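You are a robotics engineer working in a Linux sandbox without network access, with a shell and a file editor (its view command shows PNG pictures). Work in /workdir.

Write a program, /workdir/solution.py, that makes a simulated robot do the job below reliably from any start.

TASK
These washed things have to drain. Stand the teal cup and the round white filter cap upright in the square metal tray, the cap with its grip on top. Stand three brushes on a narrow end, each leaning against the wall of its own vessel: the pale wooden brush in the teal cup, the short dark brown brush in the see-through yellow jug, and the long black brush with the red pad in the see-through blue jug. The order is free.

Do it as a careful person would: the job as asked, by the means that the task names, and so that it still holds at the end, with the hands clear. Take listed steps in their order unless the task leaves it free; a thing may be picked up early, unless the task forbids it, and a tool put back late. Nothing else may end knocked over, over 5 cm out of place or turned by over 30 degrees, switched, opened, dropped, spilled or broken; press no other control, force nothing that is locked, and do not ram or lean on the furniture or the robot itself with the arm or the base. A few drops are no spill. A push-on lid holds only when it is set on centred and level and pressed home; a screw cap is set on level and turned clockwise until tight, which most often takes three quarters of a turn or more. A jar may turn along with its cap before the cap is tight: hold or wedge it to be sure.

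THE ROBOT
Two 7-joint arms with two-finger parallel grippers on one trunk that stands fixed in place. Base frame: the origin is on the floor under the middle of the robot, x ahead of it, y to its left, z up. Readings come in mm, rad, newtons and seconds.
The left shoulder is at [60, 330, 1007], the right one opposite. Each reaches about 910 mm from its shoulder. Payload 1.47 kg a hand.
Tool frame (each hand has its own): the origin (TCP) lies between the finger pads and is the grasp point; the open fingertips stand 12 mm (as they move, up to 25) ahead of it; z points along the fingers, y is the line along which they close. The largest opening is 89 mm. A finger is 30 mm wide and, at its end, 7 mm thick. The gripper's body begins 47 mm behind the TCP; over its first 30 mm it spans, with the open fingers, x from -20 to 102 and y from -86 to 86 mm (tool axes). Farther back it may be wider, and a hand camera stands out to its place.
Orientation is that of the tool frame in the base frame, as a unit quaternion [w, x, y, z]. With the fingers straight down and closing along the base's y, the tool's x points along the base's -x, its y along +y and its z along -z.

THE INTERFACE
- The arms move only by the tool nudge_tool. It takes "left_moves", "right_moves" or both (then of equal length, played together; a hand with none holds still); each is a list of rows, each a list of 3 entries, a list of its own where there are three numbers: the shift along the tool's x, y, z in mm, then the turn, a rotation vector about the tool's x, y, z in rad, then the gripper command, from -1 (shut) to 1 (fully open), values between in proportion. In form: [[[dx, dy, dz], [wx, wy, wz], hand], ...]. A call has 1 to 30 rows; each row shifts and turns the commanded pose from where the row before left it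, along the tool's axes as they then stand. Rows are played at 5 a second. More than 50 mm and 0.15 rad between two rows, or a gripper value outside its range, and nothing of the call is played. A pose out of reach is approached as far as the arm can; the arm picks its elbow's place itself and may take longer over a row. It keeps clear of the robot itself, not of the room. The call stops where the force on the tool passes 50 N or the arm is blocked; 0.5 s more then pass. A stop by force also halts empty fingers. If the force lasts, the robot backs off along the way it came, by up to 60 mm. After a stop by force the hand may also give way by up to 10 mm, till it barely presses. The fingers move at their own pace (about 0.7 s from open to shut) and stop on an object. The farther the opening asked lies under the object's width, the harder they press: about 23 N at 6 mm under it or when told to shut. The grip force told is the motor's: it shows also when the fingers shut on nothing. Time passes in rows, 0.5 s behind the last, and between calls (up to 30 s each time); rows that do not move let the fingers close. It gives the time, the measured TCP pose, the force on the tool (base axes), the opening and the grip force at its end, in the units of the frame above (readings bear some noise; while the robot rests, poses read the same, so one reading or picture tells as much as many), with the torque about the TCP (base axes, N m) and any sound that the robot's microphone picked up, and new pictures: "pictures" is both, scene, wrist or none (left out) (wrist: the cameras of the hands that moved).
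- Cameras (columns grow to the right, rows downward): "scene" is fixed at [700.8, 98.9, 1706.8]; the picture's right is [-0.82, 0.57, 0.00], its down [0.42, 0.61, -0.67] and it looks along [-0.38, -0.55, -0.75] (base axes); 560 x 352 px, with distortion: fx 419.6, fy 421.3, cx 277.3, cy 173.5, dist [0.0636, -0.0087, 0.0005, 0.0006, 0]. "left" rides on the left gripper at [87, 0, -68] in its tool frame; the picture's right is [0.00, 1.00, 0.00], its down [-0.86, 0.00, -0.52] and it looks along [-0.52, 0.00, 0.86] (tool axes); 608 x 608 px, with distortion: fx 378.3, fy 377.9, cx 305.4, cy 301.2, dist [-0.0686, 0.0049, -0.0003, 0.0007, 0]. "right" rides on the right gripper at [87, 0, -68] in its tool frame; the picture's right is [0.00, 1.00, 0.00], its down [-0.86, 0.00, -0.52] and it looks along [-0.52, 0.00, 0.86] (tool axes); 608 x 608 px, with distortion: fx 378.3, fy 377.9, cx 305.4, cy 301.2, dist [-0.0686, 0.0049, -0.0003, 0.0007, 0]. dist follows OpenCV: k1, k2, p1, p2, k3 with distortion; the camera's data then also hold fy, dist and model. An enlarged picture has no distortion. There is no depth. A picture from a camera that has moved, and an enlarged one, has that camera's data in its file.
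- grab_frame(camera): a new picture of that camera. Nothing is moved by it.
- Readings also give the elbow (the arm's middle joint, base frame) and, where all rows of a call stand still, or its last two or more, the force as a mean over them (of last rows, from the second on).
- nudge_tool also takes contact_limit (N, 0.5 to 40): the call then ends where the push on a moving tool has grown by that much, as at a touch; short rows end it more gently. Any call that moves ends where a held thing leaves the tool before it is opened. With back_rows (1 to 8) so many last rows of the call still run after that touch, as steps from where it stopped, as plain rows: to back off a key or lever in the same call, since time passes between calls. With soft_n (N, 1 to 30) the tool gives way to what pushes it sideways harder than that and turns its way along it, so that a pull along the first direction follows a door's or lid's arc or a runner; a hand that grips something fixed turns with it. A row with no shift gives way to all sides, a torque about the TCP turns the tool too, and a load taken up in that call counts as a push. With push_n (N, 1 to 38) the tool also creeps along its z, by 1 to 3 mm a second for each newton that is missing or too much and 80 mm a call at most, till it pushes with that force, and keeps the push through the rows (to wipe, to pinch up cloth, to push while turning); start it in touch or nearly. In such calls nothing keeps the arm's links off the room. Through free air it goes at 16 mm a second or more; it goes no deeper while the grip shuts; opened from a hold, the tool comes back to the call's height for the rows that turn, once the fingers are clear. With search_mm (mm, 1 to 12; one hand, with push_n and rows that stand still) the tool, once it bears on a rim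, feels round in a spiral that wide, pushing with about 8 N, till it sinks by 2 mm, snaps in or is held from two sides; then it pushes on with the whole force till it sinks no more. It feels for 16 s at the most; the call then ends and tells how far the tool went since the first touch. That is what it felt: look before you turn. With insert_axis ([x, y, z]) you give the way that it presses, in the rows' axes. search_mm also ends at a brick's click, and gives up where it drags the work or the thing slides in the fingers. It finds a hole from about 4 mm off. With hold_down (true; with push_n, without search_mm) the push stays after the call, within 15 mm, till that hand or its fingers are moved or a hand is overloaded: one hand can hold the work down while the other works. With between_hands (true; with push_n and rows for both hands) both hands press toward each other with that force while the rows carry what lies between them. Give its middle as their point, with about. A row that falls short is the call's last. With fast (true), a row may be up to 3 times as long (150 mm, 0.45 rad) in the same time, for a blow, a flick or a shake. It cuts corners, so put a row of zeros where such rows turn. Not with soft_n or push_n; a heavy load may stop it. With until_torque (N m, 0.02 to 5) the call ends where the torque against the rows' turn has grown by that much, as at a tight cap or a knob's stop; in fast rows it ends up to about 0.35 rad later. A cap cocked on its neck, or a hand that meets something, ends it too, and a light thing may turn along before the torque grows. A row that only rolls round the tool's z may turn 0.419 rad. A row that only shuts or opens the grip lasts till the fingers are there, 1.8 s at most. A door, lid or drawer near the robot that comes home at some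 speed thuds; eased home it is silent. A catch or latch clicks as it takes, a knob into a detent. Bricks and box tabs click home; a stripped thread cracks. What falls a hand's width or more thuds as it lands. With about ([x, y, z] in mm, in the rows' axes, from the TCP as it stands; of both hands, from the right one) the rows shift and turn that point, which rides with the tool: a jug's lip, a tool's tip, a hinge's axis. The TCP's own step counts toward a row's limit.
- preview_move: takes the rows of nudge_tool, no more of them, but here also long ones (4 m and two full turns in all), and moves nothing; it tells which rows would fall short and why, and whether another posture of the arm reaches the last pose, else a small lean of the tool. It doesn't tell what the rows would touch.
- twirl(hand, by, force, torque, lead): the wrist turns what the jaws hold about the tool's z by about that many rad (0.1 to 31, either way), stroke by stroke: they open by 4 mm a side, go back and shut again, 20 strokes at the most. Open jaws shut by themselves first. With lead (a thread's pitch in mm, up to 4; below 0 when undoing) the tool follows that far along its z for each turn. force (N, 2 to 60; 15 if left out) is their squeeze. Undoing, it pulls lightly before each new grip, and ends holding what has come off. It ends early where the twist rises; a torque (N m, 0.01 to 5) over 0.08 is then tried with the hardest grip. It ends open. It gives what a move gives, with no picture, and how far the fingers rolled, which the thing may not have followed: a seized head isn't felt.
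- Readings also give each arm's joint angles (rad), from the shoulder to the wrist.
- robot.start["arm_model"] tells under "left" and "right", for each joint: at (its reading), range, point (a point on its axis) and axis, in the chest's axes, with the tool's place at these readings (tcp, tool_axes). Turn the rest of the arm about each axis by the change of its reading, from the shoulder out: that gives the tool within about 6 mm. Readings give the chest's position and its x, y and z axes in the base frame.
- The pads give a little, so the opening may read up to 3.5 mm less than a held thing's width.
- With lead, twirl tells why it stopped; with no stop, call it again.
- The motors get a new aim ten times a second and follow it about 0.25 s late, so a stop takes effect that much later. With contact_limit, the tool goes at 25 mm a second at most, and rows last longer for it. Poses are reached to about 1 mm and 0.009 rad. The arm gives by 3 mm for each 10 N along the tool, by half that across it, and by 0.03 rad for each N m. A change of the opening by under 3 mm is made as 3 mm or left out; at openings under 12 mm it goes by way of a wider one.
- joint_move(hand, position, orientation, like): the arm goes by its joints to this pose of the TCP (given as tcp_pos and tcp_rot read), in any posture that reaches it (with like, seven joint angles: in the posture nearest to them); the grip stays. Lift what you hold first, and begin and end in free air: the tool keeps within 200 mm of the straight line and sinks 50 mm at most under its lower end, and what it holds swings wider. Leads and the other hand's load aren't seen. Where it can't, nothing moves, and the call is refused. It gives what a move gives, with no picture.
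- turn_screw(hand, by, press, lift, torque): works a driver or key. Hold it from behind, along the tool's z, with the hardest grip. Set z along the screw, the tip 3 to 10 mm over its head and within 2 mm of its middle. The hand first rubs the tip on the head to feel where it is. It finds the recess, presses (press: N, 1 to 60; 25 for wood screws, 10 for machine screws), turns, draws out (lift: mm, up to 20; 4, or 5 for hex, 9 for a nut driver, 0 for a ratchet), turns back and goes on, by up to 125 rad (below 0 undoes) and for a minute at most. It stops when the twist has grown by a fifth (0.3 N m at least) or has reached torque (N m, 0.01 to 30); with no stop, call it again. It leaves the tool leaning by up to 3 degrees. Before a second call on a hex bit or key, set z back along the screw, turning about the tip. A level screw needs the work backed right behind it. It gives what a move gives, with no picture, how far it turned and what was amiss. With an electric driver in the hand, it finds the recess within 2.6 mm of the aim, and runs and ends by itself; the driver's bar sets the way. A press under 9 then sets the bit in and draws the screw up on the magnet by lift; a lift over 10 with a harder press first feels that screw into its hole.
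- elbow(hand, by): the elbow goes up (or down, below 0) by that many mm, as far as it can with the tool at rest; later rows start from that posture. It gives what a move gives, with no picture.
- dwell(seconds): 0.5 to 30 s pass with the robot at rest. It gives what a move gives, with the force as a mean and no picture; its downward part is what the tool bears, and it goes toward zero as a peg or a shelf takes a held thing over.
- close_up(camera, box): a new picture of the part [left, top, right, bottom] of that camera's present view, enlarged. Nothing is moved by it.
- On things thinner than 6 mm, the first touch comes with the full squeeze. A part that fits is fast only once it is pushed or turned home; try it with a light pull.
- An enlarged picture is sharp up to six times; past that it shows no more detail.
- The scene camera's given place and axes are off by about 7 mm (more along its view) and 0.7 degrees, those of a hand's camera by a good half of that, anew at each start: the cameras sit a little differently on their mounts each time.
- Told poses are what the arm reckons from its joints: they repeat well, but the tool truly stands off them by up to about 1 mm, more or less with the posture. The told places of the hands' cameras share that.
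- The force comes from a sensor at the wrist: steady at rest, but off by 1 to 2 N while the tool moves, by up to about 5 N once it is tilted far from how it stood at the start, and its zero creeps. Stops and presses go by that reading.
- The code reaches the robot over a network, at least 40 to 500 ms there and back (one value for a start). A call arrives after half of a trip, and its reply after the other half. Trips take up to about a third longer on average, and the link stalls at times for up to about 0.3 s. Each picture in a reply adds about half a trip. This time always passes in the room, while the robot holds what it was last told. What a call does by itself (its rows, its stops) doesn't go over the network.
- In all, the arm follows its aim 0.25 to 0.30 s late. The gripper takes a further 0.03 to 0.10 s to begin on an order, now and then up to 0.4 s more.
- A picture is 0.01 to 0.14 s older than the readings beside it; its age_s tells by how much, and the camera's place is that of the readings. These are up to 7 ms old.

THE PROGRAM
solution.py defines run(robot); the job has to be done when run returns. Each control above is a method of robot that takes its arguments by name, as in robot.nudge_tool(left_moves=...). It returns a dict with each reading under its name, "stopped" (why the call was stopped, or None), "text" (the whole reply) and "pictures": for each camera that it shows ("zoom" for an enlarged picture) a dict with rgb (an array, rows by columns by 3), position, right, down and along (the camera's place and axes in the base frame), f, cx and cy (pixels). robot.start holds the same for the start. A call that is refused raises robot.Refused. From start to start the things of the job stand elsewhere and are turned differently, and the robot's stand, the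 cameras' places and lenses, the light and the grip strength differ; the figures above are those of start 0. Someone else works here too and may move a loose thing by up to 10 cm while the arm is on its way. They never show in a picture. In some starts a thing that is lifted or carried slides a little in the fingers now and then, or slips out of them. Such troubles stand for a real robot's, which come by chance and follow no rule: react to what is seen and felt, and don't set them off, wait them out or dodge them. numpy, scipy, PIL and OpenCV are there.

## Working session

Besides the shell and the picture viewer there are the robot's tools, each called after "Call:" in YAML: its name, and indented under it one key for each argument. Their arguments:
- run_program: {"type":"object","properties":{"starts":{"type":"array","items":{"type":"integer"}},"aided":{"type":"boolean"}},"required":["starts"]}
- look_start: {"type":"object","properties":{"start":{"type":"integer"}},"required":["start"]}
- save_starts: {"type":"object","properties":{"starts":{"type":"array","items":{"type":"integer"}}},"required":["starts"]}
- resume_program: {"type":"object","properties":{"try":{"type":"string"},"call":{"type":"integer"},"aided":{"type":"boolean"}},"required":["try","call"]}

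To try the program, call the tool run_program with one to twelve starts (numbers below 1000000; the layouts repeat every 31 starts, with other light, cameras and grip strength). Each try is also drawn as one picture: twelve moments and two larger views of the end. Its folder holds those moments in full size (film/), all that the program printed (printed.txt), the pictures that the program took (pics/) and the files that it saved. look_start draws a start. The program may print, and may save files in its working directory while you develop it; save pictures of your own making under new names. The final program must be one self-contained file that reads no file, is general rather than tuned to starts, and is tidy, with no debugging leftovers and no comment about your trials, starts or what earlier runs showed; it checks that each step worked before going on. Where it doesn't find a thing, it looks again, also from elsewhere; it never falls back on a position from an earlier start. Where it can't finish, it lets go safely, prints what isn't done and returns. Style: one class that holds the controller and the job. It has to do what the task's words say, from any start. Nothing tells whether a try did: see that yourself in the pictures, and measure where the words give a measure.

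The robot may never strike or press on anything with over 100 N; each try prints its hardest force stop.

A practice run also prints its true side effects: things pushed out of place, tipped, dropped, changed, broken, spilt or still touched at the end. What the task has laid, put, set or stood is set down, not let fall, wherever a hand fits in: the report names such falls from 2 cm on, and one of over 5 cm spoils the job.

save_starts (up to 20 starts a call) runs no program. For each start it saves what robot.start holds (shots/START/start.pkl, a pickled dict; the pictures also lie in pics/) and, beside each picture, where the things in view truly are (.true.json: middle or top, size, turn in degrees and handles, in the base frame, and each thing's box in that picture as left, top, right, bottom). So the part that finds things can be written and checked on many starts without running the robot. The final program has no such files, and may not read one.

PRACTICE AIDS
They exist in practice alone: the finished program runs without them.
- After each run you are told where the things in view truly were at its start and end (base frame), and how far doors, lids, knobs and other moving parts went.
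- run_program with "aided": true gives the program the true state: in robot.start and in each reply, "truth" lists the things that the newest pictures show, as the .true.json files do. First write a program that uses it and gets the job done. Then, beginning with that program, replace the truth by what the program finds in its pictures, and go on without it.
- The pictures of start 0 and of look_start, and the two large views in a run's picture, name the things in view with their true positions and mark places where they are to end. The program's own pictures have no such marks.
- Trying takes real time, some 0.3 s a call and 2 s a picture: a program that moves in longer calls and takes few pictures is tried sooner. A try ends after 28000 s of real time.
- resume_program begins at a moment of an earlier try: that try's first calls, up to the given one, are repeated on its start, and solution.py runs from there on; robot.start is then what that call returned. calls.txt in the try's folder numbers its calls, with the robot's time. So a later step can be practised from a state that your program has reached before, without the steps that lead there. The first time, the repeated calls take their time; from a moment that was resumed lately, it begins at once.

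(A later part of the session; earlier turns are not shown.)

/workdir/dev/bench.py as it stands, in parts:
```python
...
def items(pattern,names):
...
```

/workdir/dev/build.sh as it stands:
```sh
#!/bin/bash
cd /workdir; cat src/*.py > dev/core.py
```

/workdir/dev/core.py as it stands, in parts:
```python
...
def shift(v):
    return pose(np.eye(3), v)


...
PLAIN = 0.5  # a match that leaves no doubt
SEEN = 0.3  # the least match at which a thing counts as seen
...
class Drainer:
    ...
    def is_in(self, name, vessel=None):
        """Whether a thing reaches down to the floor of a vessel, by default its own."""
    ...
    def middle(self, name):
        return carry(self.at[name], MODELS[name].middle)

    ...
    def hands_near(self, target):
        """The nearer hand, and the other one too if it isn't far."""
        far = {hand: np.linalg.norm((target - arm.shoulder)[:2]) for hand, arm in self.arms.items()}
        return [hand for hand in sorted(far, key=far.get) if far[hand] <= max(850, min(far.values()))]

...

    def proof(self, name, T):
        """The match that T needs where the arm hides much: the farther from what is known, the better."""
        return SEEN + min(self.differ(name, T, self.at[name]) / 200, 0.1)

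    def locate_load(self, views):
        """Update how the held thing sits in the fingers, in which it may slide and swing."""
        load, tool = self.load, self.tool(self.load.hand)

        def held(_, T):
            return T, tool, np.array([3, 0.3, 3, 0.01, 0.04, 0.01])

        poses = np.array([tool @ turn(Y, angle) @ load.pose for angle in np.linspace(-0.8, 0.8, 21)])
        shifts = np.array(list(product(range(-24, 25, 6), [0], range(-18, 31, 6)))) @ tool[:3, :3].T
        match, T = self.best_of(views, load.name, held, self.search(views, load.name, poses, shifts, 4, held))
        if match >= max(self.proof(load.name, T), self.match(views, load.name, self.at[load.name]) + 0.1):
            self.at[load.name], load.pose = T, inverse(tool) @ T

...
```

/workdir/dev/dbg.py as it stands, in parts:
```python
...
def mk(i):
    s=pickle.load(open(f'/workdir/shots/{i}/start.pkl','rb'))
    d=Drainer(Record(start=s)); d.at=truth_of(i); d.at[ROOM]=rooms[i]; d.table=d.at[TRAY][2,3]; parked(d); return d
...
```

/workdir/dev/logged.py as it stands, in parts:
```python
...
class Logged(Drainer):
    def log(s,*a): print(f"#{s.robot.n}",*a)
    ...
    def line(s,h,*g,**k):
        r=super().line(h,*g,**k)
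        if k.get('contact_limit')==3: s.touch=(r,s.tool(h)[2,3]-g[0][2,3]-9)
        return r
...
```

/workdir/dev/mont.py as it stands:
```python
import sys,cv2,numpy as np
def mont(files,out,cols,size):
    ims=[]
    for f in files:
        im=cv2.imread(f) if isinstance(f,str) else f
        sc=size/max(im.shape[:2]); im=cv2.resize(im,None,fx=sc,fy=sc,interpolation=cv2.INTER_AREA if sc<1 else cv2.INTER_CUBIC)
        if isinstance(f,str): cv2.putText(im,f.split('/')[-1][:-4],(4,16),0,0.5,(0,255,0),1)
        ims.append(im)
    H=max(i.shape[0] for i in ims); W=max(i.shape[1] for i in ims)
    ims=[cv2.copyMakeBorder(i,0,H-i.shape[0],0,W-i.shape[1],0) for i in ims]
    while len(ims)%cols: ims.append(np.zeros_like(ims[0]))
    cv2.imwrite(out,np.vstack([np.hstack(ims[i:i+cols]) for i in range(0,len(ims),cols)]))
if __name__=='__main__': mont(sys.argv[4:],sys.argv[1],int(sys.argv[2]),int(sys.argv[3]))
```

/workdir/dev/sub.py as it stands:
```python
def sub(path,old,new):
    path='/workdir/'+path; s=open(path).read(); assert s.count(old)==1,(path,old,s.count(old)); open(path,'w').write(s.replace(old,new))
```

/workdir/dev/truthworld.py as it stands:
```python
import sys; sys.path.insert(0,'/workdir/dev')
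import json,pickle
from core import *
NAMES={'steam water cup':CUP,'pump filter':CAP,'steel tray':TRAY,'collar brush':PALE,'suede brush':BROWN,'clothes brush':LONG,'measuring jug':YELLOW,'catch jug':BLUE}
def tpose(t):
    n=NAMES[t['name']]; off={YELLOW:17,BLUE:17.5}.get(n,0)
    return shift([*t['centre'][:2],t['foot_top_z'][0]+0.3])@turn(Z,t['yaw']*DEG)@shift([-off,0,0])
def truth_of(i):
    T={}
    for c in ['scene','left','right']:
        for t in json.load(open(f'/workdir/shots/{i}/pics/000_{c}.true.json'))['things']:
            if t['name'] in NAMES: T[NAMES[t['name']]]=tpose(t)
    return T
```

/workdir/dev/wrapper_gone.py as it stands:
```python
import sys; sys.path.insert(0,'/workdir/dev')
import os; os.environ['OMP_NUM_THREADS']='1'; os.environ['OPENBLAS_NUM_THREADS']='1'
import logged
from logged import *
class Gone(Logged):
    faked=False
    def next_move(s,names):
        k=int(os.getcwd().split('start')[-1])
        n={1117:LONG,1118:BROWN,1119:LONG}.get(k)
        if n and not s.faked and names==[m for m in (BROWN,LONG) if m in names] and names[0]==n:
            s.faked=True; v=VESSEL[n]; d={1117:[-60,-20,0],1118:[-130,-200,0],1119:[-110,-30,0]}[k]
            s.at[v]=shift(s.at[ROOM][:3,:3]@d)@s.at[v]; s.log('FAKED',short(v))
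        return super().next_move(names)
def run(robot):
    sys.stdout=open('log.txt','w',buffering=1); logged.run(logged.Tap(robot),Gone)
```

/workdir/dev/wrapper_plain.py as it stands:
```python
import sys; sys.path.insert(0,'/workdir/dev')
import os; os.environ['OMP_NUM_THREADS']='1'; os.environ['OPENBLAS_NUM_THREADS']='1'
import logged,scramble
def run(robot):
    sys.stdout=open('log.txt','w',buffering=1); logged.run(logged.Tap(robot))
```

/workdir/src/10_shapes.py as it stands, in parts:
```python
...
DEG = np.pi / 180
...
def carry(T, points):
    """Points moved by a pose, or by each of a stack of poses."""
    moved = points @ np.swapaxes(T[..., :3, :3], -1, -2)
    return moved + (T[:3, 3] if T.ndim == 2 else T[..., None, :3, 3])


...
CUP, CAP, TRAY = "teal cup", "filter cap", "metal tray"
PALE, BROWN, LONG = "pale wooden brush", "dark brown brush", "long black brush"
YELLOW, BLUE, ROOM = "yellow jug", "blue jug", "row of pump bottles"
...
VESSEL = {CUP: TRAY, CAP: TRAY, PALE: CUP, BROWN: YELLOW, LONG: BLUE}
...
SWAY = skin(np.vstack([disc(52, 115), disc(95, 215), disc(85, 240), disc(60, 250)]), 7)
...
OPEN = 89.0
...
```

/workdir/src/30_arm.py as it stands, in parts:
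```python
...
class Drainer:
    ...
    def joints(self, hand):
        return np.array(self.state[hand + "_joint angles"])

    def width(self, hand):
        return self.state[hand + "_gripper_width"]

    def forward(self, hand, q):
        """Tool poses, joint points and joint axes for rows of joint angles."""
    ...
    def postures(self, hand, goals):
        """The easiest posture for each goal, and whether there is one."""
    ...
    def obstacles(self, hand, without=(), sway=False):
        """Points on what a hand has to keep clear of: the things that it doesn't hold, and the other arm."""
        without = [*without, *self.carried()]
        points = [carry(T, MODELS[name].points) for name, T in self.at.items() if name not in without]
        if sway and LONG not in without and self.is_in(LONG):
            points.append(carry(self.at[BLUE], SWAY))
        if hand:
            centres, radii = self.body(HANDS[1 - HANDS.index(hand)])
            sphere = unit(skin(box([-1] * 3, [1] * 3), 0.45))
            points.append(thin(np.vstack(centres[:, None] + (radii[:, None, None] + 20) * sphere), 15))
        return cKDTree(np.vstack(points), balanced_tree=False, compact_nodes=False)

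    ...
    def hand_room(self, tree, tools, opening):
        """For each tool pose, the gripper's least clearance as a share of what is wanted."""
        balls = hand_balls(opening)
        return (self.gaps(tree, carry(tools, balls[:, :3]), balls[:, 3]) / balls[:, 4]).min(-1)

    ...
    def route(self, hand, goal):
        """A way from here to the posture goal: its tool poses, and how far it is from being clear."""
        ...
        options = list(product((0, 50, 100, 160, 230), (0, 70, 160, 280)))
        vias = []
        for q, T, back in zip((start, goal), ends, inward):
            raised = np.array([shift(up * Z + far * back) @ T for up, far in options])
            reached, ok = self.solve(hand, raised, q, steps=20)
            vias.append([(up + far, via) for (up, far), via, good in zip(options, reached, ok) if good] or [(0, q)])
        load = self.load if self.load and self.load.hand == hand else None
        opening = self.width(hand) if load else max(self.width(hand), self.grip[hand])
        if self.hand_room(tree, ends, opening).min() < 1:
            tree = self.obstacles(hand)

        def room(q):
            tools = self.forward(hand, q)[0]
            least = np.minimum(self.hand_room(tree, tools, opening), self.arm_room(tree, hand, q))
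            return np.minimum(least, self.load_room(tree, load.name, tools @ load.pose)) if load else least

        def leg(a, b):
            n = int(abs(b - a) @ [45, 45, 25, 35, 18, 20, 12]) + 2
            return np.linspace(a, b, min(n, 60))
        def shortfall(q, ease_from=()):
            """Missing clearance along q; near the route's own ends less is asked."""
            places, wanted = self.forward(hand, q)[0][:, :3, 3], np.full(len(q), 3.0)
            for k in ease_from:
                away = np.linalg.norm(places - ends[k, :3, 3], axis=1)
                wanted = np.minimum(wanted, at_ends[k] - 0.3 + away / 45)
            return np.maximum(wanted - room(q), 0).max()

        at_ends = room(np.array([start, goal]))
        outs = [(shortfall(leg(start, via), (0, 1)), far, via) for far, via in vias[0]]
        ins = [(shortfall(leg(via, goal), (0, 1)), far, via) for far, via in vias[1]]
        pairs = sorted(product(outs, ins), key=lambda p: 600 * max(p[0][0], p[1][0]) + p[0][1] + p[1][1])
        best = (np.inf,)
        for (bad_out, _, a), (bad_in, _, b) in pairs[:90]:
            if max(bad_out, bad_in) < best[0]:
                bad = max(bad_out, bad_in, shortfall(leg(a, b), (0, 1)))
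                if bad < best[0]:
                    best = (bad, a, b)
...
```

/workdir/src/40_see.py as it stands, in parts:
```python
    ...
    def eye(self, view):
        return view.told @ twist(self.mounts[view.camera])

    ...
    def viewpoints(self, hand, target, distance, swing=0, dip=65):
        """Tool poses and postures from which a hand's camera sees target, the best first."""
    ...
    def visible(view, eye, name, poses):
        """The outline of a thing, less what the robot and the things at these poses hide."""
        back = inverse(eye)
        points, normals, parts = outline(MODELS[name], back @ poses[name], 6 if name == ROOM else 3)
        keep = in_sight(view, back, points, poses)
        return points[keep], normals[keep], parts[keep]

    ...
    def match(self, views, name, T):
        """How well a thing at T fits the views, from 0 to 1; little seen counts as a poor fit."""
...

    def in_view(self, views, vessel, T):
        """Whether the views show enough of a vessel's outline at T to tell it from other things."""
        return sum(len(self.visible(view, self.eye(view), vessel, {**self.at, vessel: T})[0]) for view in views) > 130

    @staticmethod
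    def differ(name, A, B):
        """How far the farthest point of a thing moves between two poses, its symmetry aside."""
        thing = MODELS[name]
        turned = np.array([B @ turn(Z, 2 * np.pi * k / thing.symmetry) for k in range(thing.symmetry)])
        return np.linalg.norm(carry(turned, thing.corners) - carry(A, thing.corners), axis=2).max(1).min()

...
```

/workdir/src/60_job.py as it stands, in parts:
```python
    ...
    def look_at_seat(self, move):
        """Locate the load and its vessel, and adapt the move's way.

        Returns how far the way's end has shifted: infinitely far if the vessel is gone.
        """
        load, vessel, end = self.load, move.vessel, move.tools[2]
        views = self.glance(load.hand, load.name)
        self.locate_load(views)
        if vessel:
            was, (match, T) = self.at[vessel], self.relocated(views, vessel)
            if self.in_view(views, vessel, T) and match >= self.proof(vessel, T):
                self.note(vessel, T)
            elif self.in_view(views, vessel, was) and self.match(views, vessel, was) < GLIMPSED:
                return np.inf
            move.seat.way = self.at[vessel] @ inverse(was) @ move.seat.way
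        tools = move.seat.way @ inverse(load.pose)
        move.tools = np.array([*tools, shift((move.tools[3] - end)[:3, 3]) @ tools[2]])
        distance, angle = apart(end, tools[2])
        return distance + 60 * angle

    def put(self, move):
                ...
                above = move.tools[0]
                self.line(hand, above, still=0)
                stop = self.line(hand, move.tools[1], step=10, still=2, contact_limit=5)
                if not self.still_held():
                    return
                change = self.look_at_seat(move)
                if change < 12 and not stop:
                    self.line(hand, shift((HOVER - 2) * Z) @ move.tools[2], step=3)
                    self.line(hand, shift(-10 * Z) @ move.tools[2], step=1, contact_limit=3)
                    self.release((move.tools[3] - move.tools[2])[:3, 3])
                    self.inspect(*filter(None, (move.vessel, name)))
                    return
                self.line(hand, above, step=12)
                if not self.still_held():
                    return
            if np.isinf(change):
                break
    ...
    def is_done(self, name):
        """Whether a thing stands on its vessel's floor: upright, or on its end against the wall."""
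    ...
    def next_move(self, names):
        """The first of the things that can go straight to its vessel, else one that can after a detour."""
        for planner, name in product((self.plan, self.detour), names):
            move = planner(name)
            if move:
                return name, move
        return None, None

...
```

```bash
cd /workdir/dev && cat > offsway.py <<'E'
from dbg import *
def setq(d,h,q,w):
    g=d.forward(h,q)[0][0]; x,y,z,s=Rotation.from_matrix(g[:3,:3]).as_quat()
    d.state.update({h+'_tcp_pos':g[:3,3],h+'_tcp_rot':[s,x,y,z],h+'_joint angles':q,h+'_gripper_width':w}); d.grip[h]=w
for i in map(int,sys.argv[1:]):
    d=mk(i); out=[]; t0=time.time()
    for k in range(8):
        todo=[n for n,v in VESSEL.items() if not d.is_done(n) and (v!=CUP or d.is_done(CUP))]
        n,m=d.next_move(todo)
        if not m: break
        out.append(f'{n[:4]}{"" if m.vessel else "*"} {m.hold.hand[0]}{m.cost:.1f}'); d.at[n]=getattr(m.seat,'settled',m.seat.way[2])
        if n==LONG and m.vessel:
            cone=cKDTree(carry(d.at[BLUE],SWAY)); h=m.hold.hand; rest=d.joints(h)
            def go(h,q):
                tools,bad=d.route(h,q); r=d.hand_room(cone,tools,d.width(h)).min(); setq(d,h,q,OPEN); out.append(f'({bad:.1f},{r:.1f})')
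            out.append(f'tilt{np.arccos(-m.tools[2][2,2])/DEG:.0f}')
            setq(d,h,m.postures[3],67); go(h,rest)
            t=d.middle(BLUE); h=d.hands_near(t)[0]; rest=d.joints(h)
            for sp in ((300,-25,85),(320,40,60)):
                V=d.viewpoints(h,t,*sp); E=V[0][0]@d.arms[h].eye; out.append(f'n{len(V)} dip{np.arcsin(-E[2,2])/DEG:.0f}'); go(h,V[0][1])
            go(h,rest)
    print(i,*out,'LEFT' if todo else '',*todo,flush=True)
E
(timeout 570 python offsway.py $(seq 0 2 30) > ../viz/o0.txt 2>&1 & timeout 570 python offsway.py $(seq 1 2 30) > ../viz/o1.txt 2>&1; wait); sort -n ../viz/o[01].txt
```

```text
0 teal r4.4 filt r2.3 pale r1.1 dark r2.6 long r1.0 tilt47 (0.0,-0.4) n43 dip85 (0.0,3.1) n46 dip65 (0.0,3.1) (0.0,3.1) 
1 teal r5.9 filt r2.8 pale r2.0 dark r2.4 long l1.1 tilt88 (0.0,3.1) n40 dip85 (0.0,3.1) n41 dip65 (0.0,3.1) (0.0,3.1) 
2 teal r6.1 filt r2.8 pale r1.8 dark l2.2 long r1.1 tilt88 (0.0,3.1) n31 dip75 (0.0,3.1) n32 dip65 (0.0,3.1) (0.0,3.1) 
3 teal r6.3 filt r2.9 pale r1.3 dark l2.0 long l1.3 tilt88 (0.0,3.1) n29 dip75 (0.0,3.1) n34 dip55 (0.0,3.1) (0.0,3.1) 
4 teal r7.6 filt r5.3 pale r1.0 dark l1.7 long l1.2 tilt88 (0.0,3.1) n25 dip75 (0.0,3.1) n29 dip55 (0.0,3.1) (0.0,3.1) 
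5 teal r8.9 filt r1.6 pale r4.1 dark l5.4 long l1.3 tilt88 (0.0,3.1) n27 dip75 (0.0,3.1) n26 dip65 (0.0,3.1) (0.0,3.1) 
6 teal r5.9 filt r2.5 pale r2.0 dark l1.9 long r1.3 tilt88 (0.0,3.1) n31 dip75 (0.0,3.1) n38 dip65 (0.0,3.1) (0.0,3.1) 
7 teal r6.7 filt r2.6 pale r0.9 dark l1.9 long l1.2 tilt88 (0.0,3.1) n26 dip75 (0.0,3.1) n31 dip55 (0.0,3.1) (0.0,3.1) 
8 teal r6.3 filt r2.8 pale r1.2 dark l1.7 long l1.1 tilt88 (0.0,3.1) n33 dip75 (0.0,3.1) n37 dip65 (0.0,3.1) (0.0,3.1) 
9 teal r6.2 filt r2.7 pale r1.5 dark l1.9 long l1.2 tilt88 (0.0,3.1) n30 dip75 (0.0,3.1) n32 dip55 (0.0,3.0) (0.0,3.1) 
10 teal r4.7 filt r2.5 pale r2.0 dark r2.7 long r1.3 tilt88 (0.0,3.1) n50 dip85 (0.0,3.1) n56 dip65 (0.0,3.1) (0.0,3.1) 
11 teal r6.3 filt r2.7 pale r1.5 dark l2.1 long l1.2 tilt88 (0.0,3.1) n33 dip75 (0.0,3.1) n36 dip55 (0.0,3.1) (0.0,3.1) 
12 teal r8.6 filt r1.8 pale r3.1 dark l6.3 long l1.3 tilt88 (0.0,3.1) n30 dip75 (0.0,3.0) n29 dip65 (0.0,3.0) (0.0,3.1) 
13 teal r5.9 filt r2.4 pale r0.9 dark l1.9 long l1.1 tilt88 (0.0,3.1) n35 dip75 (0.0,3.1) n41 dip65 (0.0,3.1) (0.0,3.1) 
14 teal r7.5 filt r1.7 pale r0.9 dark l1.8 long r1.1 tilt77 (0.0,-1.3) n26 dip75 (0.0,3.1) n31 dip55 (0.0,3.1) (0.0,3.1) 
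15 teal l6.1 filt l2.4 pale l0.9 dark l2.6 long l1.6 tilt103 (0.0,3.1) n48 dip85 (0.0,3.1) n53 dip65 (0.0,3.0) (0.0,3.1) 
16 teal r7.3 filt r1.5 pale r0.9 dark l2.1 long l1.2 tilt88 (0.0,3.1) n30 dip65 (0.0,3.1) n28 dip65 (0.0,3.1) (0.0,3.1) 
17 teal r6.0 filt r2.9 pale r1.5 dark l2.0 long l1.2 tilt88 (0.0,3.1) n34 dip75 (0.0,3.1) n38 dip65 (0.0,3.1) (0.0,3.1) 
18 teal l5.7 filt l2.7 pale l1.1 long l1.7 tilt103 (0.0,3.1) n44 dip85 (0.3,2.5) n48 dip65 (0.0,2.6) (0.0,3.1) dark* l4.8 dark l4.0 
19 teal r5.8 filt r2.0 pale r1.7 dark l2.0 long l1.1 tilt103 (0.0,3.0) n30 dip75 (0.0,3.1) n32 dip65 (0.0,3.1) (0.0,3.1) 
20 teal r5.9 filt r2.8 pale r1.4 dark l2.4 long l1.2 tilt88 (0.0,3.1) n28 dip75 (0.0,3.1) n32 dip55 (0.0,3.1) (0.0,3.1) 
21 teal r5.8 filt r2.3 pale r1.1 dark l1.7 long l1.1 tilt103 (0.0,3.1) n34 dip85 (0.0,2.6) n39 dip65 (0.0,2.6) (0.0,3.1) 
22 teal r5.8 filt r2.8 pale r2.0 dark l1.9 long r1.2 tilt88 (0.0,3.1) n32 dip75 (0.0,3.1) n33 dip65 (0.0,3.1) (0.0,3.1) 
23 teal r5.8 filt r1.8 pale r1.5 dark l1.9 long l1.1 tilt62 (0.0,-1.8) n29 dip75 (0.0,3.1) n30 dip65 (0.0,3.1) (0.0,3.1) 
24 teal r4.8 filt r2.4 pale r6.0 dark r2.0 long r1.0 tilt47 (0.0,-0.7) n40 dip85 (0.0,3.1) n42 dip65 (0.0,3.1) (0.0,3.1) 
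25 teal r6.4 filt r5.8 pale r1.7 long l1.1 tilt88 (0.0,3.1) n27 dip75 (0.0,3.1) n31 dip65 (0.0,3.1) (0.0,3.1) dark* l2.1 dark l2.6 
26 teal r6.9 filt r2.6 pale r1.3 dark l2.1 long l1.2 tilt103 (0.0,3.1) n28 dip75 (0.0,3.1) n29 dip55 (0.0,3.1) (0.0,3.1) 
27 teal r7.5 filt r1.5 pale r0.9 dark l2.0 long l1.2 tilt88 (0.0,3.1) n25 dip75 (0.0,3.1) n28 dip65 (0.0,3.1) (0.0,3.1) 
28 teal r7.4 filt r1.8 pale r1.0 dark l2.1 long l1.2 tilt88 (0.0,3.1) n29 dip75 (0.0,3.1) n30 dip55 (0.0,3.1) (0.0,3.1) 
29 teal r5.9 filt r2.3 pale r1.5 dark l2.2 long l1.3 tilt88 (0.0,3.1) n30 dip75 (0.0,3.1) n31 dip65 (0.0,3.1) (0.0,3.1) 
30 teal r5.7 filt r1.9 pale r1.5 dark l1.9 long r1.0 tilt77 (0.0,-1.8) n31 dip75 (0.0,3.1) n35 dip65 (0.0,3.1) (0.0,3.1) 
```

```bash
cd /workdir && PYTHONPATH=dev python - <<'E'
from sub import sub
sub('src/30_arm.py','''        if self.hand_room(tree, ends, opening).min() < 1:
            tree = self.obstacles(hand)
''','')
sub('src/30_arm.py','''        at_ends = room(np.array([start, goal]))
''','''        if room(np.array([start, goal])).min() < 1:  # an end may lie within the long brush's sway
            tree = self.obstacles(hand)
        at_ends = room(np.array([start, goal]))
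''')
sub('src/30_arm.py','''        if sway and LONG not in without and self.is_in(LONG):
''','''        if sway and BLUE in self.at and LONG not in without and (LONG not in self.at or self.is_in(LONG)):
''')
E
bash dev/build.sh; awk 'length>120' dev/core.py; cp dev/wrapper_gone.py solution.py
```

```text
(no output)
```

Call:
run_program:
  starts: [1131,1118,1134,1137,1140,1162]
  aided: true

```text
start 1131: the program ran to its end; ended at 557 s after 252 calls; force stops 0; side effects: none; picture: runs/027_start1131/film.png
truly, at the start (base frame, mm): clothes brush middle [409.0, 412.0, 914.0], turned 141.0 degrees; catch jug middle [530.0, 636.0, 961.0], turned 149.0 degrees; suede brush middle [368.0, 595.0, 924.0], turned 8.0 degrees; measuring jug middle [290.0, 782.0, 953.0], turned 176.0 degrees; steam water cup middle [488.0, 489.0, 936.0], turned 51.0 degrees; steel tray middle [730.0, 421.0, 926.0], turned 145.0 degrees; pump filter middle [601.0, 239.0, 922.0], turned 30.0 degrees; collar brush middle [562.0, 326.0, 924.0], turned 51.0 degrees
truly, at the end (base frame, mm): clothes brush middle [572.0, 641.0, 1029.0], turned 26.0 degrees; catch jug middle [531.0, 638.0, 961.0], turned 149.0 degrees; suede brush middle [313.0, 778.0, 955.0], turned 177.0 degrees; measuring jug middle [290.0, 782.0, 953.0], turned 176.0 degrees; steam water cup middle [715.0, 419.0, 940.0], turned -80.0 degrees; steel tray middle [730.0, 421.0, 926.0], turned 145.0 degrees; pump filter middle [808.0, 437.0, 926.0], turned 26.0 degrees; collar brush middle [731.0, 422.0, 970.0], turned -170.0 degrees; label printer middle [569.0, -457.0, 953.0], turned -129.0 degrees
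truly, parts that move: label printer tape lid turns from 0 (shut) to 100 (open) degrees: -0 at the start, -0 to -0 on the way, -0 at the end; label printer word dial turns from 0 (shut) to 180 (open) degrees: 0 at the start, 0 to 0 on the way, 0 at the end; label printer switch turns from -7 (shut) to 7 (open) degrees: -7 at the start, -7 to -7 on the way, -7 at the end; dial turns from 0 (shut) to 355 (open) degrees: 0 at the start, 0 to 0 on the way, 0 at the end; detergent pump slides from 0 (shut) to 18 (open) mm: -0 at the start, -0 to -0 on the way, -0 at the end; softener pump slides from 0 (shut) to 18 (open) mm: -0 at the start, -0 to -0 on the way, -0 at the end; water distiller head turns from 0 (shut) to 100 (open) degrees: -0 at the start, -0 to -0 on the way, -0 at the end; water distiller switch turns from -7 (shut) to 7 (open) degrees: -7 at the start, -7 to -7 on the way, -7 at the end

start 1118: the program ran to its end; ended at 715 s after 288 calls; force stops 0; side effects: none; picture: runs/027_start1118/film.png
truly, at the start (base frame, mm): clothes brush middle [544.0, -106.0, 917.0], turned 87.0 degrees; catch jug middle [844.0, -122.0, 964.0], turned -89.0 degrees; suede brush middle [701.0, 38.0, 928.0], turned -131.0 degrees; measuring jug middle [773.0, 180.0, 957.0], turned -11.0 degrees; steam water cup middle [653.0, -124.0, 940.0], turned -3.0 degrees; steel tray middle [765.0, -309.0, 929.0], turned -3.0 degrees; pump filter middle [532.0, -348.0, 926.0], turned 107.0 degrees; collar brush middle [566.0, -280.0, 928.0], turned -3.0 degrees
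truly, at the end (base frame, mm): clothes brush middle [874.0, -96.0, 1033.0], turned 16.0 degrees; catch jug middle [846.0, -120.0, 964.0], turned -93.0 degrees; suede brush middle [758.0, 178.0, 959.0], turned -56.0 degrees; measuring jug middle [773.0, 180.0, 957.0], turned -11.0 degrees; steam water cup middle [740.0, -322.0, 944.0], turned -93.0 degrees; steel tray middle [765.0, -309.0, 929.0], turned -3.0 degrees; pump filter middle [825.0, -257.0, 930.0], turned 177.0 degrees; collar brush middle [756.0, -323.0, 973.0], turned 177.0 degrees
truly, parts that move: detergent pump slides from 0 (shut) to 18 (open) mm: -0 at the start, -0 to -0 on the way, -0 at the end; softener pump slides from 0 (shut) to 18 (open) mm: -0 at the start, -0 to -0 on the way, -0 at the end; water distiller switch turns from -7 (shut) to 7 (open) degrees: -7 at the start, -7 to -7 on the way, -7 at the end; water distiller head turns from 0 (shut) to 100 (open) degrees: -0 at the start, -0 to -0 on the way, -0 at the end; dial turns from 0 (shut) to 355 (open) degrees: 0 at the start, 0 to 0 on the way, 0 at the end; oxy bleach pump slides from 0 (shut) to 18 (open) mm: -0 at the start, -0 to -0 on the way, -0 at the end; top rag chest drawer slides from 0 (shut) to 475 (open) mm: 0 at the start, 0 to 0 on the way, 0 at the end; second rag chest drawer slides from 0 (shut) to 475 (open) mm: 0 at the start, 0 to 0 on the way, 0 at the end

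start 1134: the program ran to its end; ended at 487 s after 247 calls; force stops 0; side effects: none; picture: runs/027_start1134/film.png
truly, at the start (base frame, mm): clothes brush middle [391.0, 339.0, 914.0], turned 134.0 degrees; catch jug middle [532.0, 603.0, 961.0], turned 147.0 degrees; suede brush middle [371.0, 507.0, 924.0], turned 15.0 degrees; measuring jug middle [318.0, 676.0, 953.0], turned -18.0 degrees; steam water cup middle [478.0, 406.0, 936.0], turned 44.0 degrees; steel tray middle [690.0, 361.0, 926.0], turned 44.0 degrees; pump filter middle [533.0, 145.0, 922.0], turned 123.0 degrees; collar brush middle [573.0, 236.0, 924.0], turned 144.0 degrees
truly, at the end (base frame, mm): clothes brush middle [539.0, 559.0, 1028.0], turned -107.0 degrees; catch jug middle [533.0, 601.0, 961.0], turned 144.0 degrees; suede brush middle [310.0, 679.0, 956.0], turned 178.0 degrees; measuring jug middle [321.0, 675.0, 953.0], turned -19.0 degrees; steam water cup middle [671.0, 361.0, 940.0], turned 89.0 degrees; steel tray middle [690.0, 361.0, 926.0], turned 44.0 degrees; pump filter middle [759.0, 351.0, 926.0], turned 134.0 degrees; collar brush middle [688.0, 360.0, 970.0], turned -1.0 degrees; label printer tape lid middle [482.0, -516.0, 1007.0], turned to -0.0 degrees (shut 0.0, open 100.0); label printer word dial middle [454.0, -413.0, 937.0], turned to 0.0 degrees (shut 0.0, open 180.0); label printer print button middle [404.0, -544.0, 981.0], slid to -0.0 (shut 0.0, open 2.0); label printer middle [449.0, -543.0, 953.0], turned -136.0 degrees
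truly, parts that move: dial turns from 0 (shut) to 355 (open) degrees: 0 at the start, 0 to 0 on the way, 0 at the end; detergent pump slides from 0 (shut) to 18 (open) mm: -0 at the start, -0 to -0 on the way, -0 at the end; softener pump slides from 0 (shut) to 18 (open) mm: -0 at the start, -0 to -0 on the way, -0 at the end; water distiller switch turns from -7 (shut) to 7 (open) degrees: -7 at the start, -7 to -7 on the way, -7 at the end; oxy bleach pump slides from 0 (shut) to 18 (open) mm: -0 at the start, -0 to -0 on the way, -0 at the end; top rag chest drawer slides from 0 (shut) to 475 (open) mm: 0 at the start, 0 to 0 on the way, 0 at the end; second rag chest drawer slides from 0 (shut) to 475 (open) mm: 0 at the start, 0 to 0 on the way, 0 at the end; label printer tape lid turns from 0 (shut) to 100 (open) degrees: -0 at the start, -0 to -0 on the way, -0 at the end

start 1137: the program ran to its end; ended at 519 s after 234 calls; force stops 0; side effects: none; picture: runs/027_start1137/film.png
truly, at the start (base frame, mm): clothes brush middle [516.0, 3.0, 906.0], turned 91.0 degrees; catch jug middle [754.0, 51.0, 953.0], turned -90.0 degrees; suede brush middle [612.0, 114.0, 916.0], turned 52.0 degrees; measuring jug middle [688.0, 348.0, 945.0], turned 55.0 degrees; steam water cup middle [639.0, -41.0, 928.0], turned -85.0 degrees; steel tray middle [735.0, -249.0, 918.0], turned -173.0 degrees; pump filter middle [520.0, -254.0, 914.0], turned -5.0 degrees; collar brush middle [550.0, -169.0, 916.0], turned 1.0 degrees
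truly, at the end (base frame, mm): clothes brush middle [723.0, 57.0, 1020.0], turned -154.0 degrees; catch jug middle [753.0, 51.0, 953.0], turned -88.0 degrees; suede brush middle [681.0, 328.0, 948.0], turned 128.0 degrees; measuring jug middle [688.0, 347.0, 945.0], turned 55.0 degrees; steam water cup middle [708.0, -238.0, 932.0], turned -83.0 degrees; steel tray middle [735.0, -249.0, 918.0], turned -173.0 degrees; pump filter middle [799.0, -297.0, 918.0], turned 8.0 degrees; collar brush middle [725.0, -237.0, 962.0], turned -173.0 degrees; descaling vinegar bottle cap middle [561.0, -649.0, 1096.0], turned -149.0 degrees; denim patch middle [272.0, -572.0, 897.0], its own corners [[207.0, -650.0, 896.0], [344.0, -635.0, 898.0], [334.0, -498.0, 897.0], [198.0, -512.0, 898.0]], 100% lying open
truly, parts that move: dial turns from 0 (shut) to 355 (open) degrees: 0 at the start, 0 to 0 on the way, 0 at the end; detergent pump slides from 0 (shut) to 18 (open) mm: -0 at the start, -0 to -0 on the way, -0 at the end; softener pump slides from 0 (shut) to 18 (open) mm: -0 at the start, -0 to -0 on the way, -0 at the end; water distiller switch turns from -7 (shut) to 7 (open) degrees: -7 at the start, -7 to -7 on the way, -7 at the end; oxy bleach pump slides from 0 (shut) to 18 (open) mm: -0 at the start, -0 to -0 on the way, -0 at the end; water distiller head turns from 0 (shut) to 100 (open) degrees: -0 at the start, -0 to -0 on the way, -0 at the end; top rag chest drawer slides from 0 (shut) to 475 (open) mm: 0 at the start, 0 to 0 on the way, 0 at the end; second rag chest drawer slides from 0 (shut) to 475 (open) mm: 0 at the start, 0 to 0 on the way, 0 at the end

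start 1140: the program ran to its end; ended at 735 s after 324 calls; force stops 0; side effects: none; picture: runs/027_start1140/film.png
truly, at the start (base frame, mm): clothes brush middle [442.0, -355.0, 904.0], turned 52.0 degrees; catch jug middle [675.0, -478.0, 951.0], turned -38.0 degrees; suede brush middle [573.0, -343.0, 914.0], turned -73.0 degrees; measuring jug middle [791.0, -218.0, 943.0], turned -38.0 degrees; steam water cup middle [521.0, -433.0, 926.0], turned -38.0 degrees; steel tray middle [481.0, -686.0, 916.0], turned 47.0 degrees; pump filter middle [343.0, -599.0, 912.0], turned -161.0 degrees; collar brush middle [359.0, -510.0, 914.0], turned -38.0 degrees
truly, at the end (base frame, mm): clothes brush middle [684.0, -484.0, 1019.0], turned -37.0 degrees; catch jug middle [675.0, -478.0, 951.0], turned -38.0 degrees; suede brush middle [788.0, -199.0, 946.0], turned -165.0 degrees; measuring jug middle [795.0, -214.0, 943.0], turned -41.0 degrees; steam water cup middle [450.0, -681.0, 930.0], turned -133.0 degrees; steel tray middle [481.0, -686.0, 916.0], turned 47.0 degrees; pump filter middle [562.0, -685.0, 916.0], turned -73.0 degrees; collar brush middle [462.0, -693.0, 960.0], turned -43.0 degrees
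truly, parts that move: softener pump slides from 0 (shut) to 18 (open) mm: -0 at the start, -0 to -0 on the way, -0 at the end; oxy bleach pump slides from 0 (shut) to 18 (open) mm: -0 at the start, -0 to -0 on the way, -0 at the end; detergent pump slides from 0 (shut) to 18 (open) mm: -0 at the start, -0 to -0 on the way, -0 at the end; water distiller switch turns from -7 (shut) to 7 (open) degrees: -7 at the start, -7 to -7 on the way, -7 at the end; water distiller head turns from 0 (shut) to 100 (open) degrees: -0 at the start, -0 to -0 on the way, -0 at the end; dial turns from 0 (shut) to 355 (open) degrees: 0 at the start, 0 to 0 on the way, 0 at the end; top rag chest drawer slides from 0 (shut) to 475 (open) mm: 0 at the start, 0 to 0 on the way, 0 at the end; second rag chest drawer slides from 0 (shut) to 475 (open) mm: 0 at the start, 0 to 0 on the way, 0 at the end

start 1162: the program ran to its end; ended at 425 s after 198 calls; force stops 0; side effects: none; picture: runs/027_start1162/film.png
truly, at the start (base frame, mm): clothes brush middle [409.0, 412.0, 914.0], turned 141.0 degrees; catch jug middle [530.0, 636.0, 961.0], turned 149.0 degrees; suede brush middle [368.0, 595.0, 924.0], turned 8.0 degrees; measuring jug middle [290.0, 782.0, 953.0], turned 176.0 degrees; steam water cup middle [488.0, 489.0, 936.0], turned 51.0 degrees; steel tray middle [730.0, 421.0, 926.0], turned 145.0 degrees; pump filter middle [601.0, 239.0, 922.0], turned 30.0 degrees; collar brush middle [562.0, 326.0, 924.0], turned 51.0 degrees
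truly, at the end (base frame, mm): clothes brush middle [537.0, 594.0, 1028.0], turned -105.0 degrees; catch jug middle [530.0, 636.0, 961.0], turned 149.0 degrees; suede brush middle [314.0, 780.0, 956.0], turned 176.0 degrees; measuring jug middle [290.0, 782.0, 953.0], turned 176.0 degrees; steam water cup middle [713.0, 419.0, 940.0], turned -80.0 degrees; steel tray middle [730.0, 421.0, 926.0], turned 145.0 degrees; pump filter middle [808.0, 437.0, 926.0], turned 26.0 degrees; collar brush middle [729.0, 422.0, 970.0], turned -170.0 degrees; label printer middle [569.0, -457.0, 953.0], turned -129.0 degrees
truly, parts that move: label printer word dial turns from 0 (shut) to 180 (open) degrees: 0 at the start, 0 to 0 on the way, 0 at the end; label printer switch turns from -7 (shut) to 7 (open) degrees: -7 at the start, -7 to -7 on the way, -7 at the end; dial turns from 0 (shut) to 355 (open) degrees: 0 at the start, 0 to 0 on the way, 0 at the end; detergent pump slides from 0 (shut) to 18 (open) mm: -0 at the start, -0 to -0 on the way, -0 at the end; softener pump slides from 0 (shut) to 18 (open) mm: -0 at the start, -0 to -0 on the way, -0 at the end; water distiller switch turns from -7 (shut) to 7 (open) degrees: -7 at the start, -7 to -7 on the way, -7 at the end; water distiller head turns from 0 (shut) to 100 (open) degrees: -0 at the start, -0 to -0 on the way, -0 at the end; top rag chest drawer slides from 0 (shut) to 475 (open) mm: 0 at the start, 0 to 0 on the way, 0 at the end
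```

```bash
cd /workdir && cp dev/core.py solution.py; cp dev/core.py dev/final_v3.py; for s in 1131 1118 1134 1137 1140 1162; do echo == $s; grep -E "RECOVER|LOST|TRAVEL|STOP|DROPPED|NOT DONE|take False|replan|Trace|Error|Not done|shift inf|REFUSED|->None" runs/027_start$s/log.txt | cut -c1-140; done; sed -n '/PLAN long/,$p' runs/027_start1131/log.txt | head -22 | cut -c1-120
```

```text
== 1131
#94    STOP left stopped in row 4 (left hand): the held thing left the tool; the commanded pose is now the measured one [-0.2, 0.2, -0.2]
#96  RECOVER pale
#105   DROPPED at call 94 [561.9 324.9  65.7]
#105   take False
#152   replan left ->yel cost 1.9 tilt 24
#185    STOP left stopped in row 4 (left hand): the held thing left the tool; the commanded pose is now the measured one [-0.1, -0.3, 0.3]
#185    TRAVEL left stopped in row 4 (left hand): the held thing left the tool; the commanded pose is now the measured one
#187  RECOVER long
#196   DROPPED at call 185 [415.9 463.7  74. ]
#196   put long NOT DONE
#211   replan left ->blue cost 1.2 tilt 45
== 1118
#162 PLAN brown right ->None cost 8.4 tilt 15 of brown
#190   put brown NOT DONE
#205    seat shift inf w35.9
#223  RECOVER yel
#232   put brown NOT DONE
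== 1134
#39   take False
#166 PLAN brown left ->None cost 4.8 tilt 0 of brown
#193   put brown NOT DONE
== 1137
#52   take False
== 1140
#149   replan NONE
#149   replan right ->None cost 7.5 tilt 49
#169   put brown NOT DONE
#190   replan right ->yel cost 1.7 tilt 38
#210   put brown NOT DONE
#241   put brown NOT DONE
== 1162
#175 PLAN long left ->blue cost 1.5 tilt 103 of long
#178    see long ls m0.64 mv1.4 e(1,-1,1)
#182    see long ls m0.57 mv0.6 e(1,-1,1)
#183    grip 0 -> 45.1 27.5N
#184   take True
#185    STOP left stopped in row 4 (left hand): the held thing left the tool; the commanded pose is now the measured one
#185    TRAVEL left stopped in row 4 (left hand): the held thing left the tool; the commanded pose is now the measured o
#187  RECOVER long
#196    fallen long 0.67 e(0,0,1)
#196   DROPPED at call 185 [415.9 463.7  74. ]
#196   put long NOT DONE
#199 PLAN long left ->blue cost 1.5 tilt 47 of long
#202    see long ls m0.53 mv0.5 e(0,-0,1)
#206    see long ls m0.50 mv1.5 e(-0,1,1)
#207    grip 0 -> 42.7 27.7N
#208   take True
#211    see long ls m0.36 mv9.0 e(-1,-3,3) tilt 79/80
#211    load long prior m0.23 e(-4,-5,4) tilt 77/80 APPLIED e(-1,-3,3) tilt 79/80
#211    see blue ls m0.46 mv6.6 e(-2,0,1)
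#211    seat shift 9.7 w40.2
#211   replan left ->blue cost 1.2 tilt 45
#214    see long ls m0.36 mv1.4 e(-1,-2,2) tilt 77/78
```

```bash
cd /workdir && sed -n '/PLAN brown/,$p' runs/027_start1140/log.txt | grep -v "long\|blue\|take True" | sed -n 4,58p | cut -c1-110
```

```text
#144    see brown rs m0.28 rival0.33@10 mv1.1 e(-1,-1,-1) tilt 76/75
#144    load brown prior m0.21 e(-1,-1,-1) tilt 75/75 
#144    see yel rs m0.58 mv3.5 e(-2,1,1)
#144    seat shift 4.7 w36.0
#148    see brown rs m0.43 mv41.3 e(7,0,-32) tilt 89/75
#148    load brown prior m0.14 e(-1,-1,-2) tilt 75/75 APPLIED e(7,0,-32) tilt 89/75
#148    see yel rs m0.59 mv5.4 e(0,1,1)
#148    seat shift 49.4 w36.0
#149   replan NONE
#149   replan right ->None cost 7.5 tilt 49
#153    see brown rs m0.40 mv35.5 e(-2,1,1) tilt 9/12
#153    load brown prior m0.14 e(26,-5,-7) tilt 0/12 
#153    seat shift 0.0 w36.0
#157    see brown rs m0.19 rival0.30@20 mv1.2 e(26,-5,-6) tilt 0/12
#157    load brown prior m0.15 e(26,-5,-7) tilt 0/12 
#157    seat shift 0.0 w36.0
#160    grip 41 -> 41.2 0.1N touch=True dz1.6
#161  inspect brown
#169    see brown srr m0.65 mv32.9 e(-1,0,1)
#169   put brown NOT DONE
#175    see brown rs m0.59 mv2.1 e(0,1,1)
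#179    see brown rs m0.50 mv1.7 e(0,1,1)
#180    grip 0 -> 36.4 27.5N
#185    see brown rs m0.25 mv1.1 e(-1,-0,0) tilt 76/75
#185    load brown prior m0.16 e(-1,-0,0) tilt 75/75 
#185    see yel rs m0.57 mv5.4 e(-2,0,1)
#185    seat shift 6.0 w36.4
#189    see brown rs m0.41 mv35.4 e(-1,-0,-34) tilt 78/75
#189    load brown prior m0.11 e(-1,0,-0) tilt 75/75 APPLIED e(-1,-0,-34) tilt 78/75
#189    see yel rs m0.58 mv5.3 e(0,1,1)
#189    seat shift 38.5 w36.4
#190   replan right ->yel cost 1.7 tilt 38
#193    see brown rs m0.28 rival0.32@26 mv2.0 e(-4,-1,-35) tilt 74/73
#193    load brown prior m0.29 e(-3,-0,-35) tilt 75/73 
#193    see yel rs m0.55 mv5.3 e(-2,0,1)
#193    seat shift 5.9 w36.4
#197    see brown rs m0.42 rival0.45@15 mv0.9 e(-2,0,-34) tilt 76/73
#197    load brown prior m0.39 e(-2,-0,-34) tilt 75/73 
#197    see yel rs m0.57 mv5.4 e(0,2,1)
#197    seat shift 6.1 w36.4
#200    grip 58 -> 58.0 0.1N touch=False dz-8.9
#201  inspect yel brown
#210    see yel srr m0.58 mv0.7 e(0,1,1)
#210    see brown srr m0.44 rival0.47@12 mv11.8 e(-1,1,-11) tilt 82/81
#210   put brown NOT DONE
#216    see brown rs m0.48 rival0.47@12 mv1.9 e(-1,-0,-11) tilt 82/81
#220    see brown rs m0.31 rival0.27@16 mv1.7 e(-1,0,-11) tilt 82/81
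#221    grip 0 -> 36.4 28.5N
#225    see brown rs m0.24 rival0.22@33 mv2.2 e(-4,-0,-10) tilt 75/74
#225    load brown prior m0.22 e(-2,-0,-10) tilt 74/74 
#225    see yel rs m0.54 mv0.8 e(1,-0,1)
#225    seat shift 0.9 w36.4
#229    see brown rs m0.27 rival0.36@13 mv2.2 e(-4,-1,-11) tilt 75/75
#229    load brown prior m0.20 e(-2,-0,-11) tilt 75/75 
#229    see yel rs m0.54 mv0.5 e(1,-0,1)
```

```bash
cd /workdir/dev && python cases.py 027_start1140:185:brown 027_start1140:189:brown 027_start1140:210:brown; cd ..; grep -H "touch=False" runs/0[12]*/log.txt | cut -c1-100 | tail -12; grep -h "touch=True" runs/0[12]*/log.txt | wc -l; python - <<'E'
import re,glob,numpy as np
from collections import defaultdict
S=defaultdict(list)
for f in sorted(glob.glob('runs/0[12]*/log.txt')):
    if f[5:8]<'015' or '1140' in f: continue
    for l in open(f):
        m=re.match(r'#(\d+)\s+load (\w+) prior m([\d.]+) e\((.*?)\)',l)
        if m: S[m[2]].append(round(np.linalg.norm(eval(m[4]))))
for k in S: print(k,len(S[k]),sorted(S[k])[-10:])
E
```

```text
runs/019_start225/log.txt:#379    grip 56 -> 56.1 0.2N touch=False dz-9.6
runs/019_start225/log.txt:#447    grip 68 -> 68.0 0.1N touch=False dz-8.5
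runs/020_start201/log.txt:#34    grip 45 -> 45.2 0.8N touch=False dz-8.6
runs/020_start213/log.txt:#47    grip 45 -> 45.1 0.2N touch=False dz-8.8
runs/020_start225/log.txt:#48    grip 45 -> 45.2 0.2N touch=False dz-8.5
runs/020_start227/log.txt:#60    grip 32 -> 31.9 0.1N touch=False dz-9.5
runs/020_start229/log.txt:#45    grip 45 -> 45.1 0.0N touch=False dz-8.9
runs/022_start1028/log.txt:#151    grip 41 -> 41.3 0.0N touch=False dz-9.8
runs/022_start1028/log.txt:#183    grip 45 -> 45.2 0.0N touch=False dz-7.7
runs/027_start1140/log.txt:#200    grip 58 -> 58.0 0.1N touch=False dz-8.9
runs/027_start1140/log.txt:#232    grip 41 -> 41.2 0.0N touch=False dz-8.3
runs/027_start1140/log.txt:#263    grip 41 -> 41.2 0.0N touch=False dz-7.4
381
cup 109 [3, 4, 4, 4, 5, 5, 6, 14, 30, 30]
cap 100 [3, 4, 4, 5, 5, 6, 7, 8, 8, 8]
pale 113 [3, 3, 3, 3, 3, 4, 4, 4, 4, 5]
brown 138 [6, 6, 7, 7, 8, 8, 8, 8, 14, 14]
long 120 [5, 5, 6, 6, 6, 7, 8, 9, 9, 12]
```

View /workdir/viz/a.png

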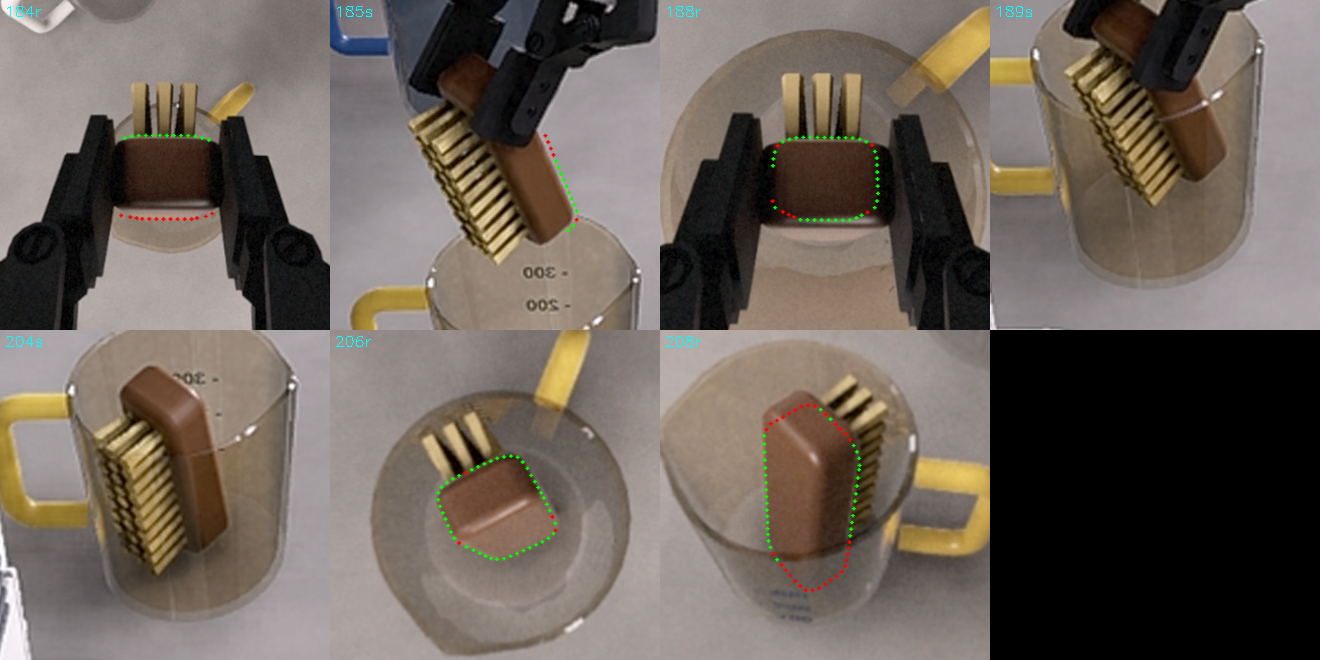

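```bash
cd /workdir && PYTHONPATH=dev python - <<'E'
from sub import sub
sub('src/55_find.py','''    def proof(self, name, T):
        """The match that T needs where the arm hides much: the farther from what is known, the better."""
        return SEEN + min(self.differ(name, T, self.at[name]) / 200, 0.1)
''','''    def proof(self, views, name, T):
        """The match that T needs where the arm hides much: a big change takes more, above all if little shows."""
        change = self.differ(name, T, self.at[name])
        return SEEN + min(change / 200, 0.1) if change < 10 or self.in_view(views, name, T) else PLAIN
''')
sub('src/55_find.py','self.proof(load.name, T)','self.proof(views, load.name, T)')
sub('src/60_job.py','self.proof(vessel, T)','self.proof(views, vessel, T)')
sub('src/40_see.py','''    def in_view(self, views, vessel, T):
        """Whether the views show enough of a vessel's outline at T to tell it from other things."""
        return sum(len(self.visible(view, self.eye(view), vessel, {**self.at, vessel: T})[0]) for view in views) > 130
''','''    def in_view(self, views, name, T):
        """Whether the views show so much of a thing's outline at T that a chance fit is unlikely."""
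        return sum(len(self.visible(view, self.eye(view), name, {**self.at, name: T})[0]) for view in views) > 130
''')
sub('src/60_job.py','shift(-10 * Z) @ move.tools[2]','shift(-40 * Z) @ move.tools[2]')
sub('dev/logged.py','g[0][2,3]-9)','g[0][2,3]-39)')
E
bash dev/build.sh; awk 'length>120' dev/core.py; cp dev/wrapper_plain.py solution.py
cat > dev/events.sh <<'E'
for f in "$@"; do echo == $f; grep -E "RECOVER|LOST|TRAVEL|STOP|DROPPED|NOT DONE|take False|replan|Trace|Error|Not done|shift inf|REFUSED|->None|touch=False|dz-?([5-9]|[1-9][0-9])\." $f/log.txt | cut -c1-100; done
E
```

```text
(no output)
```

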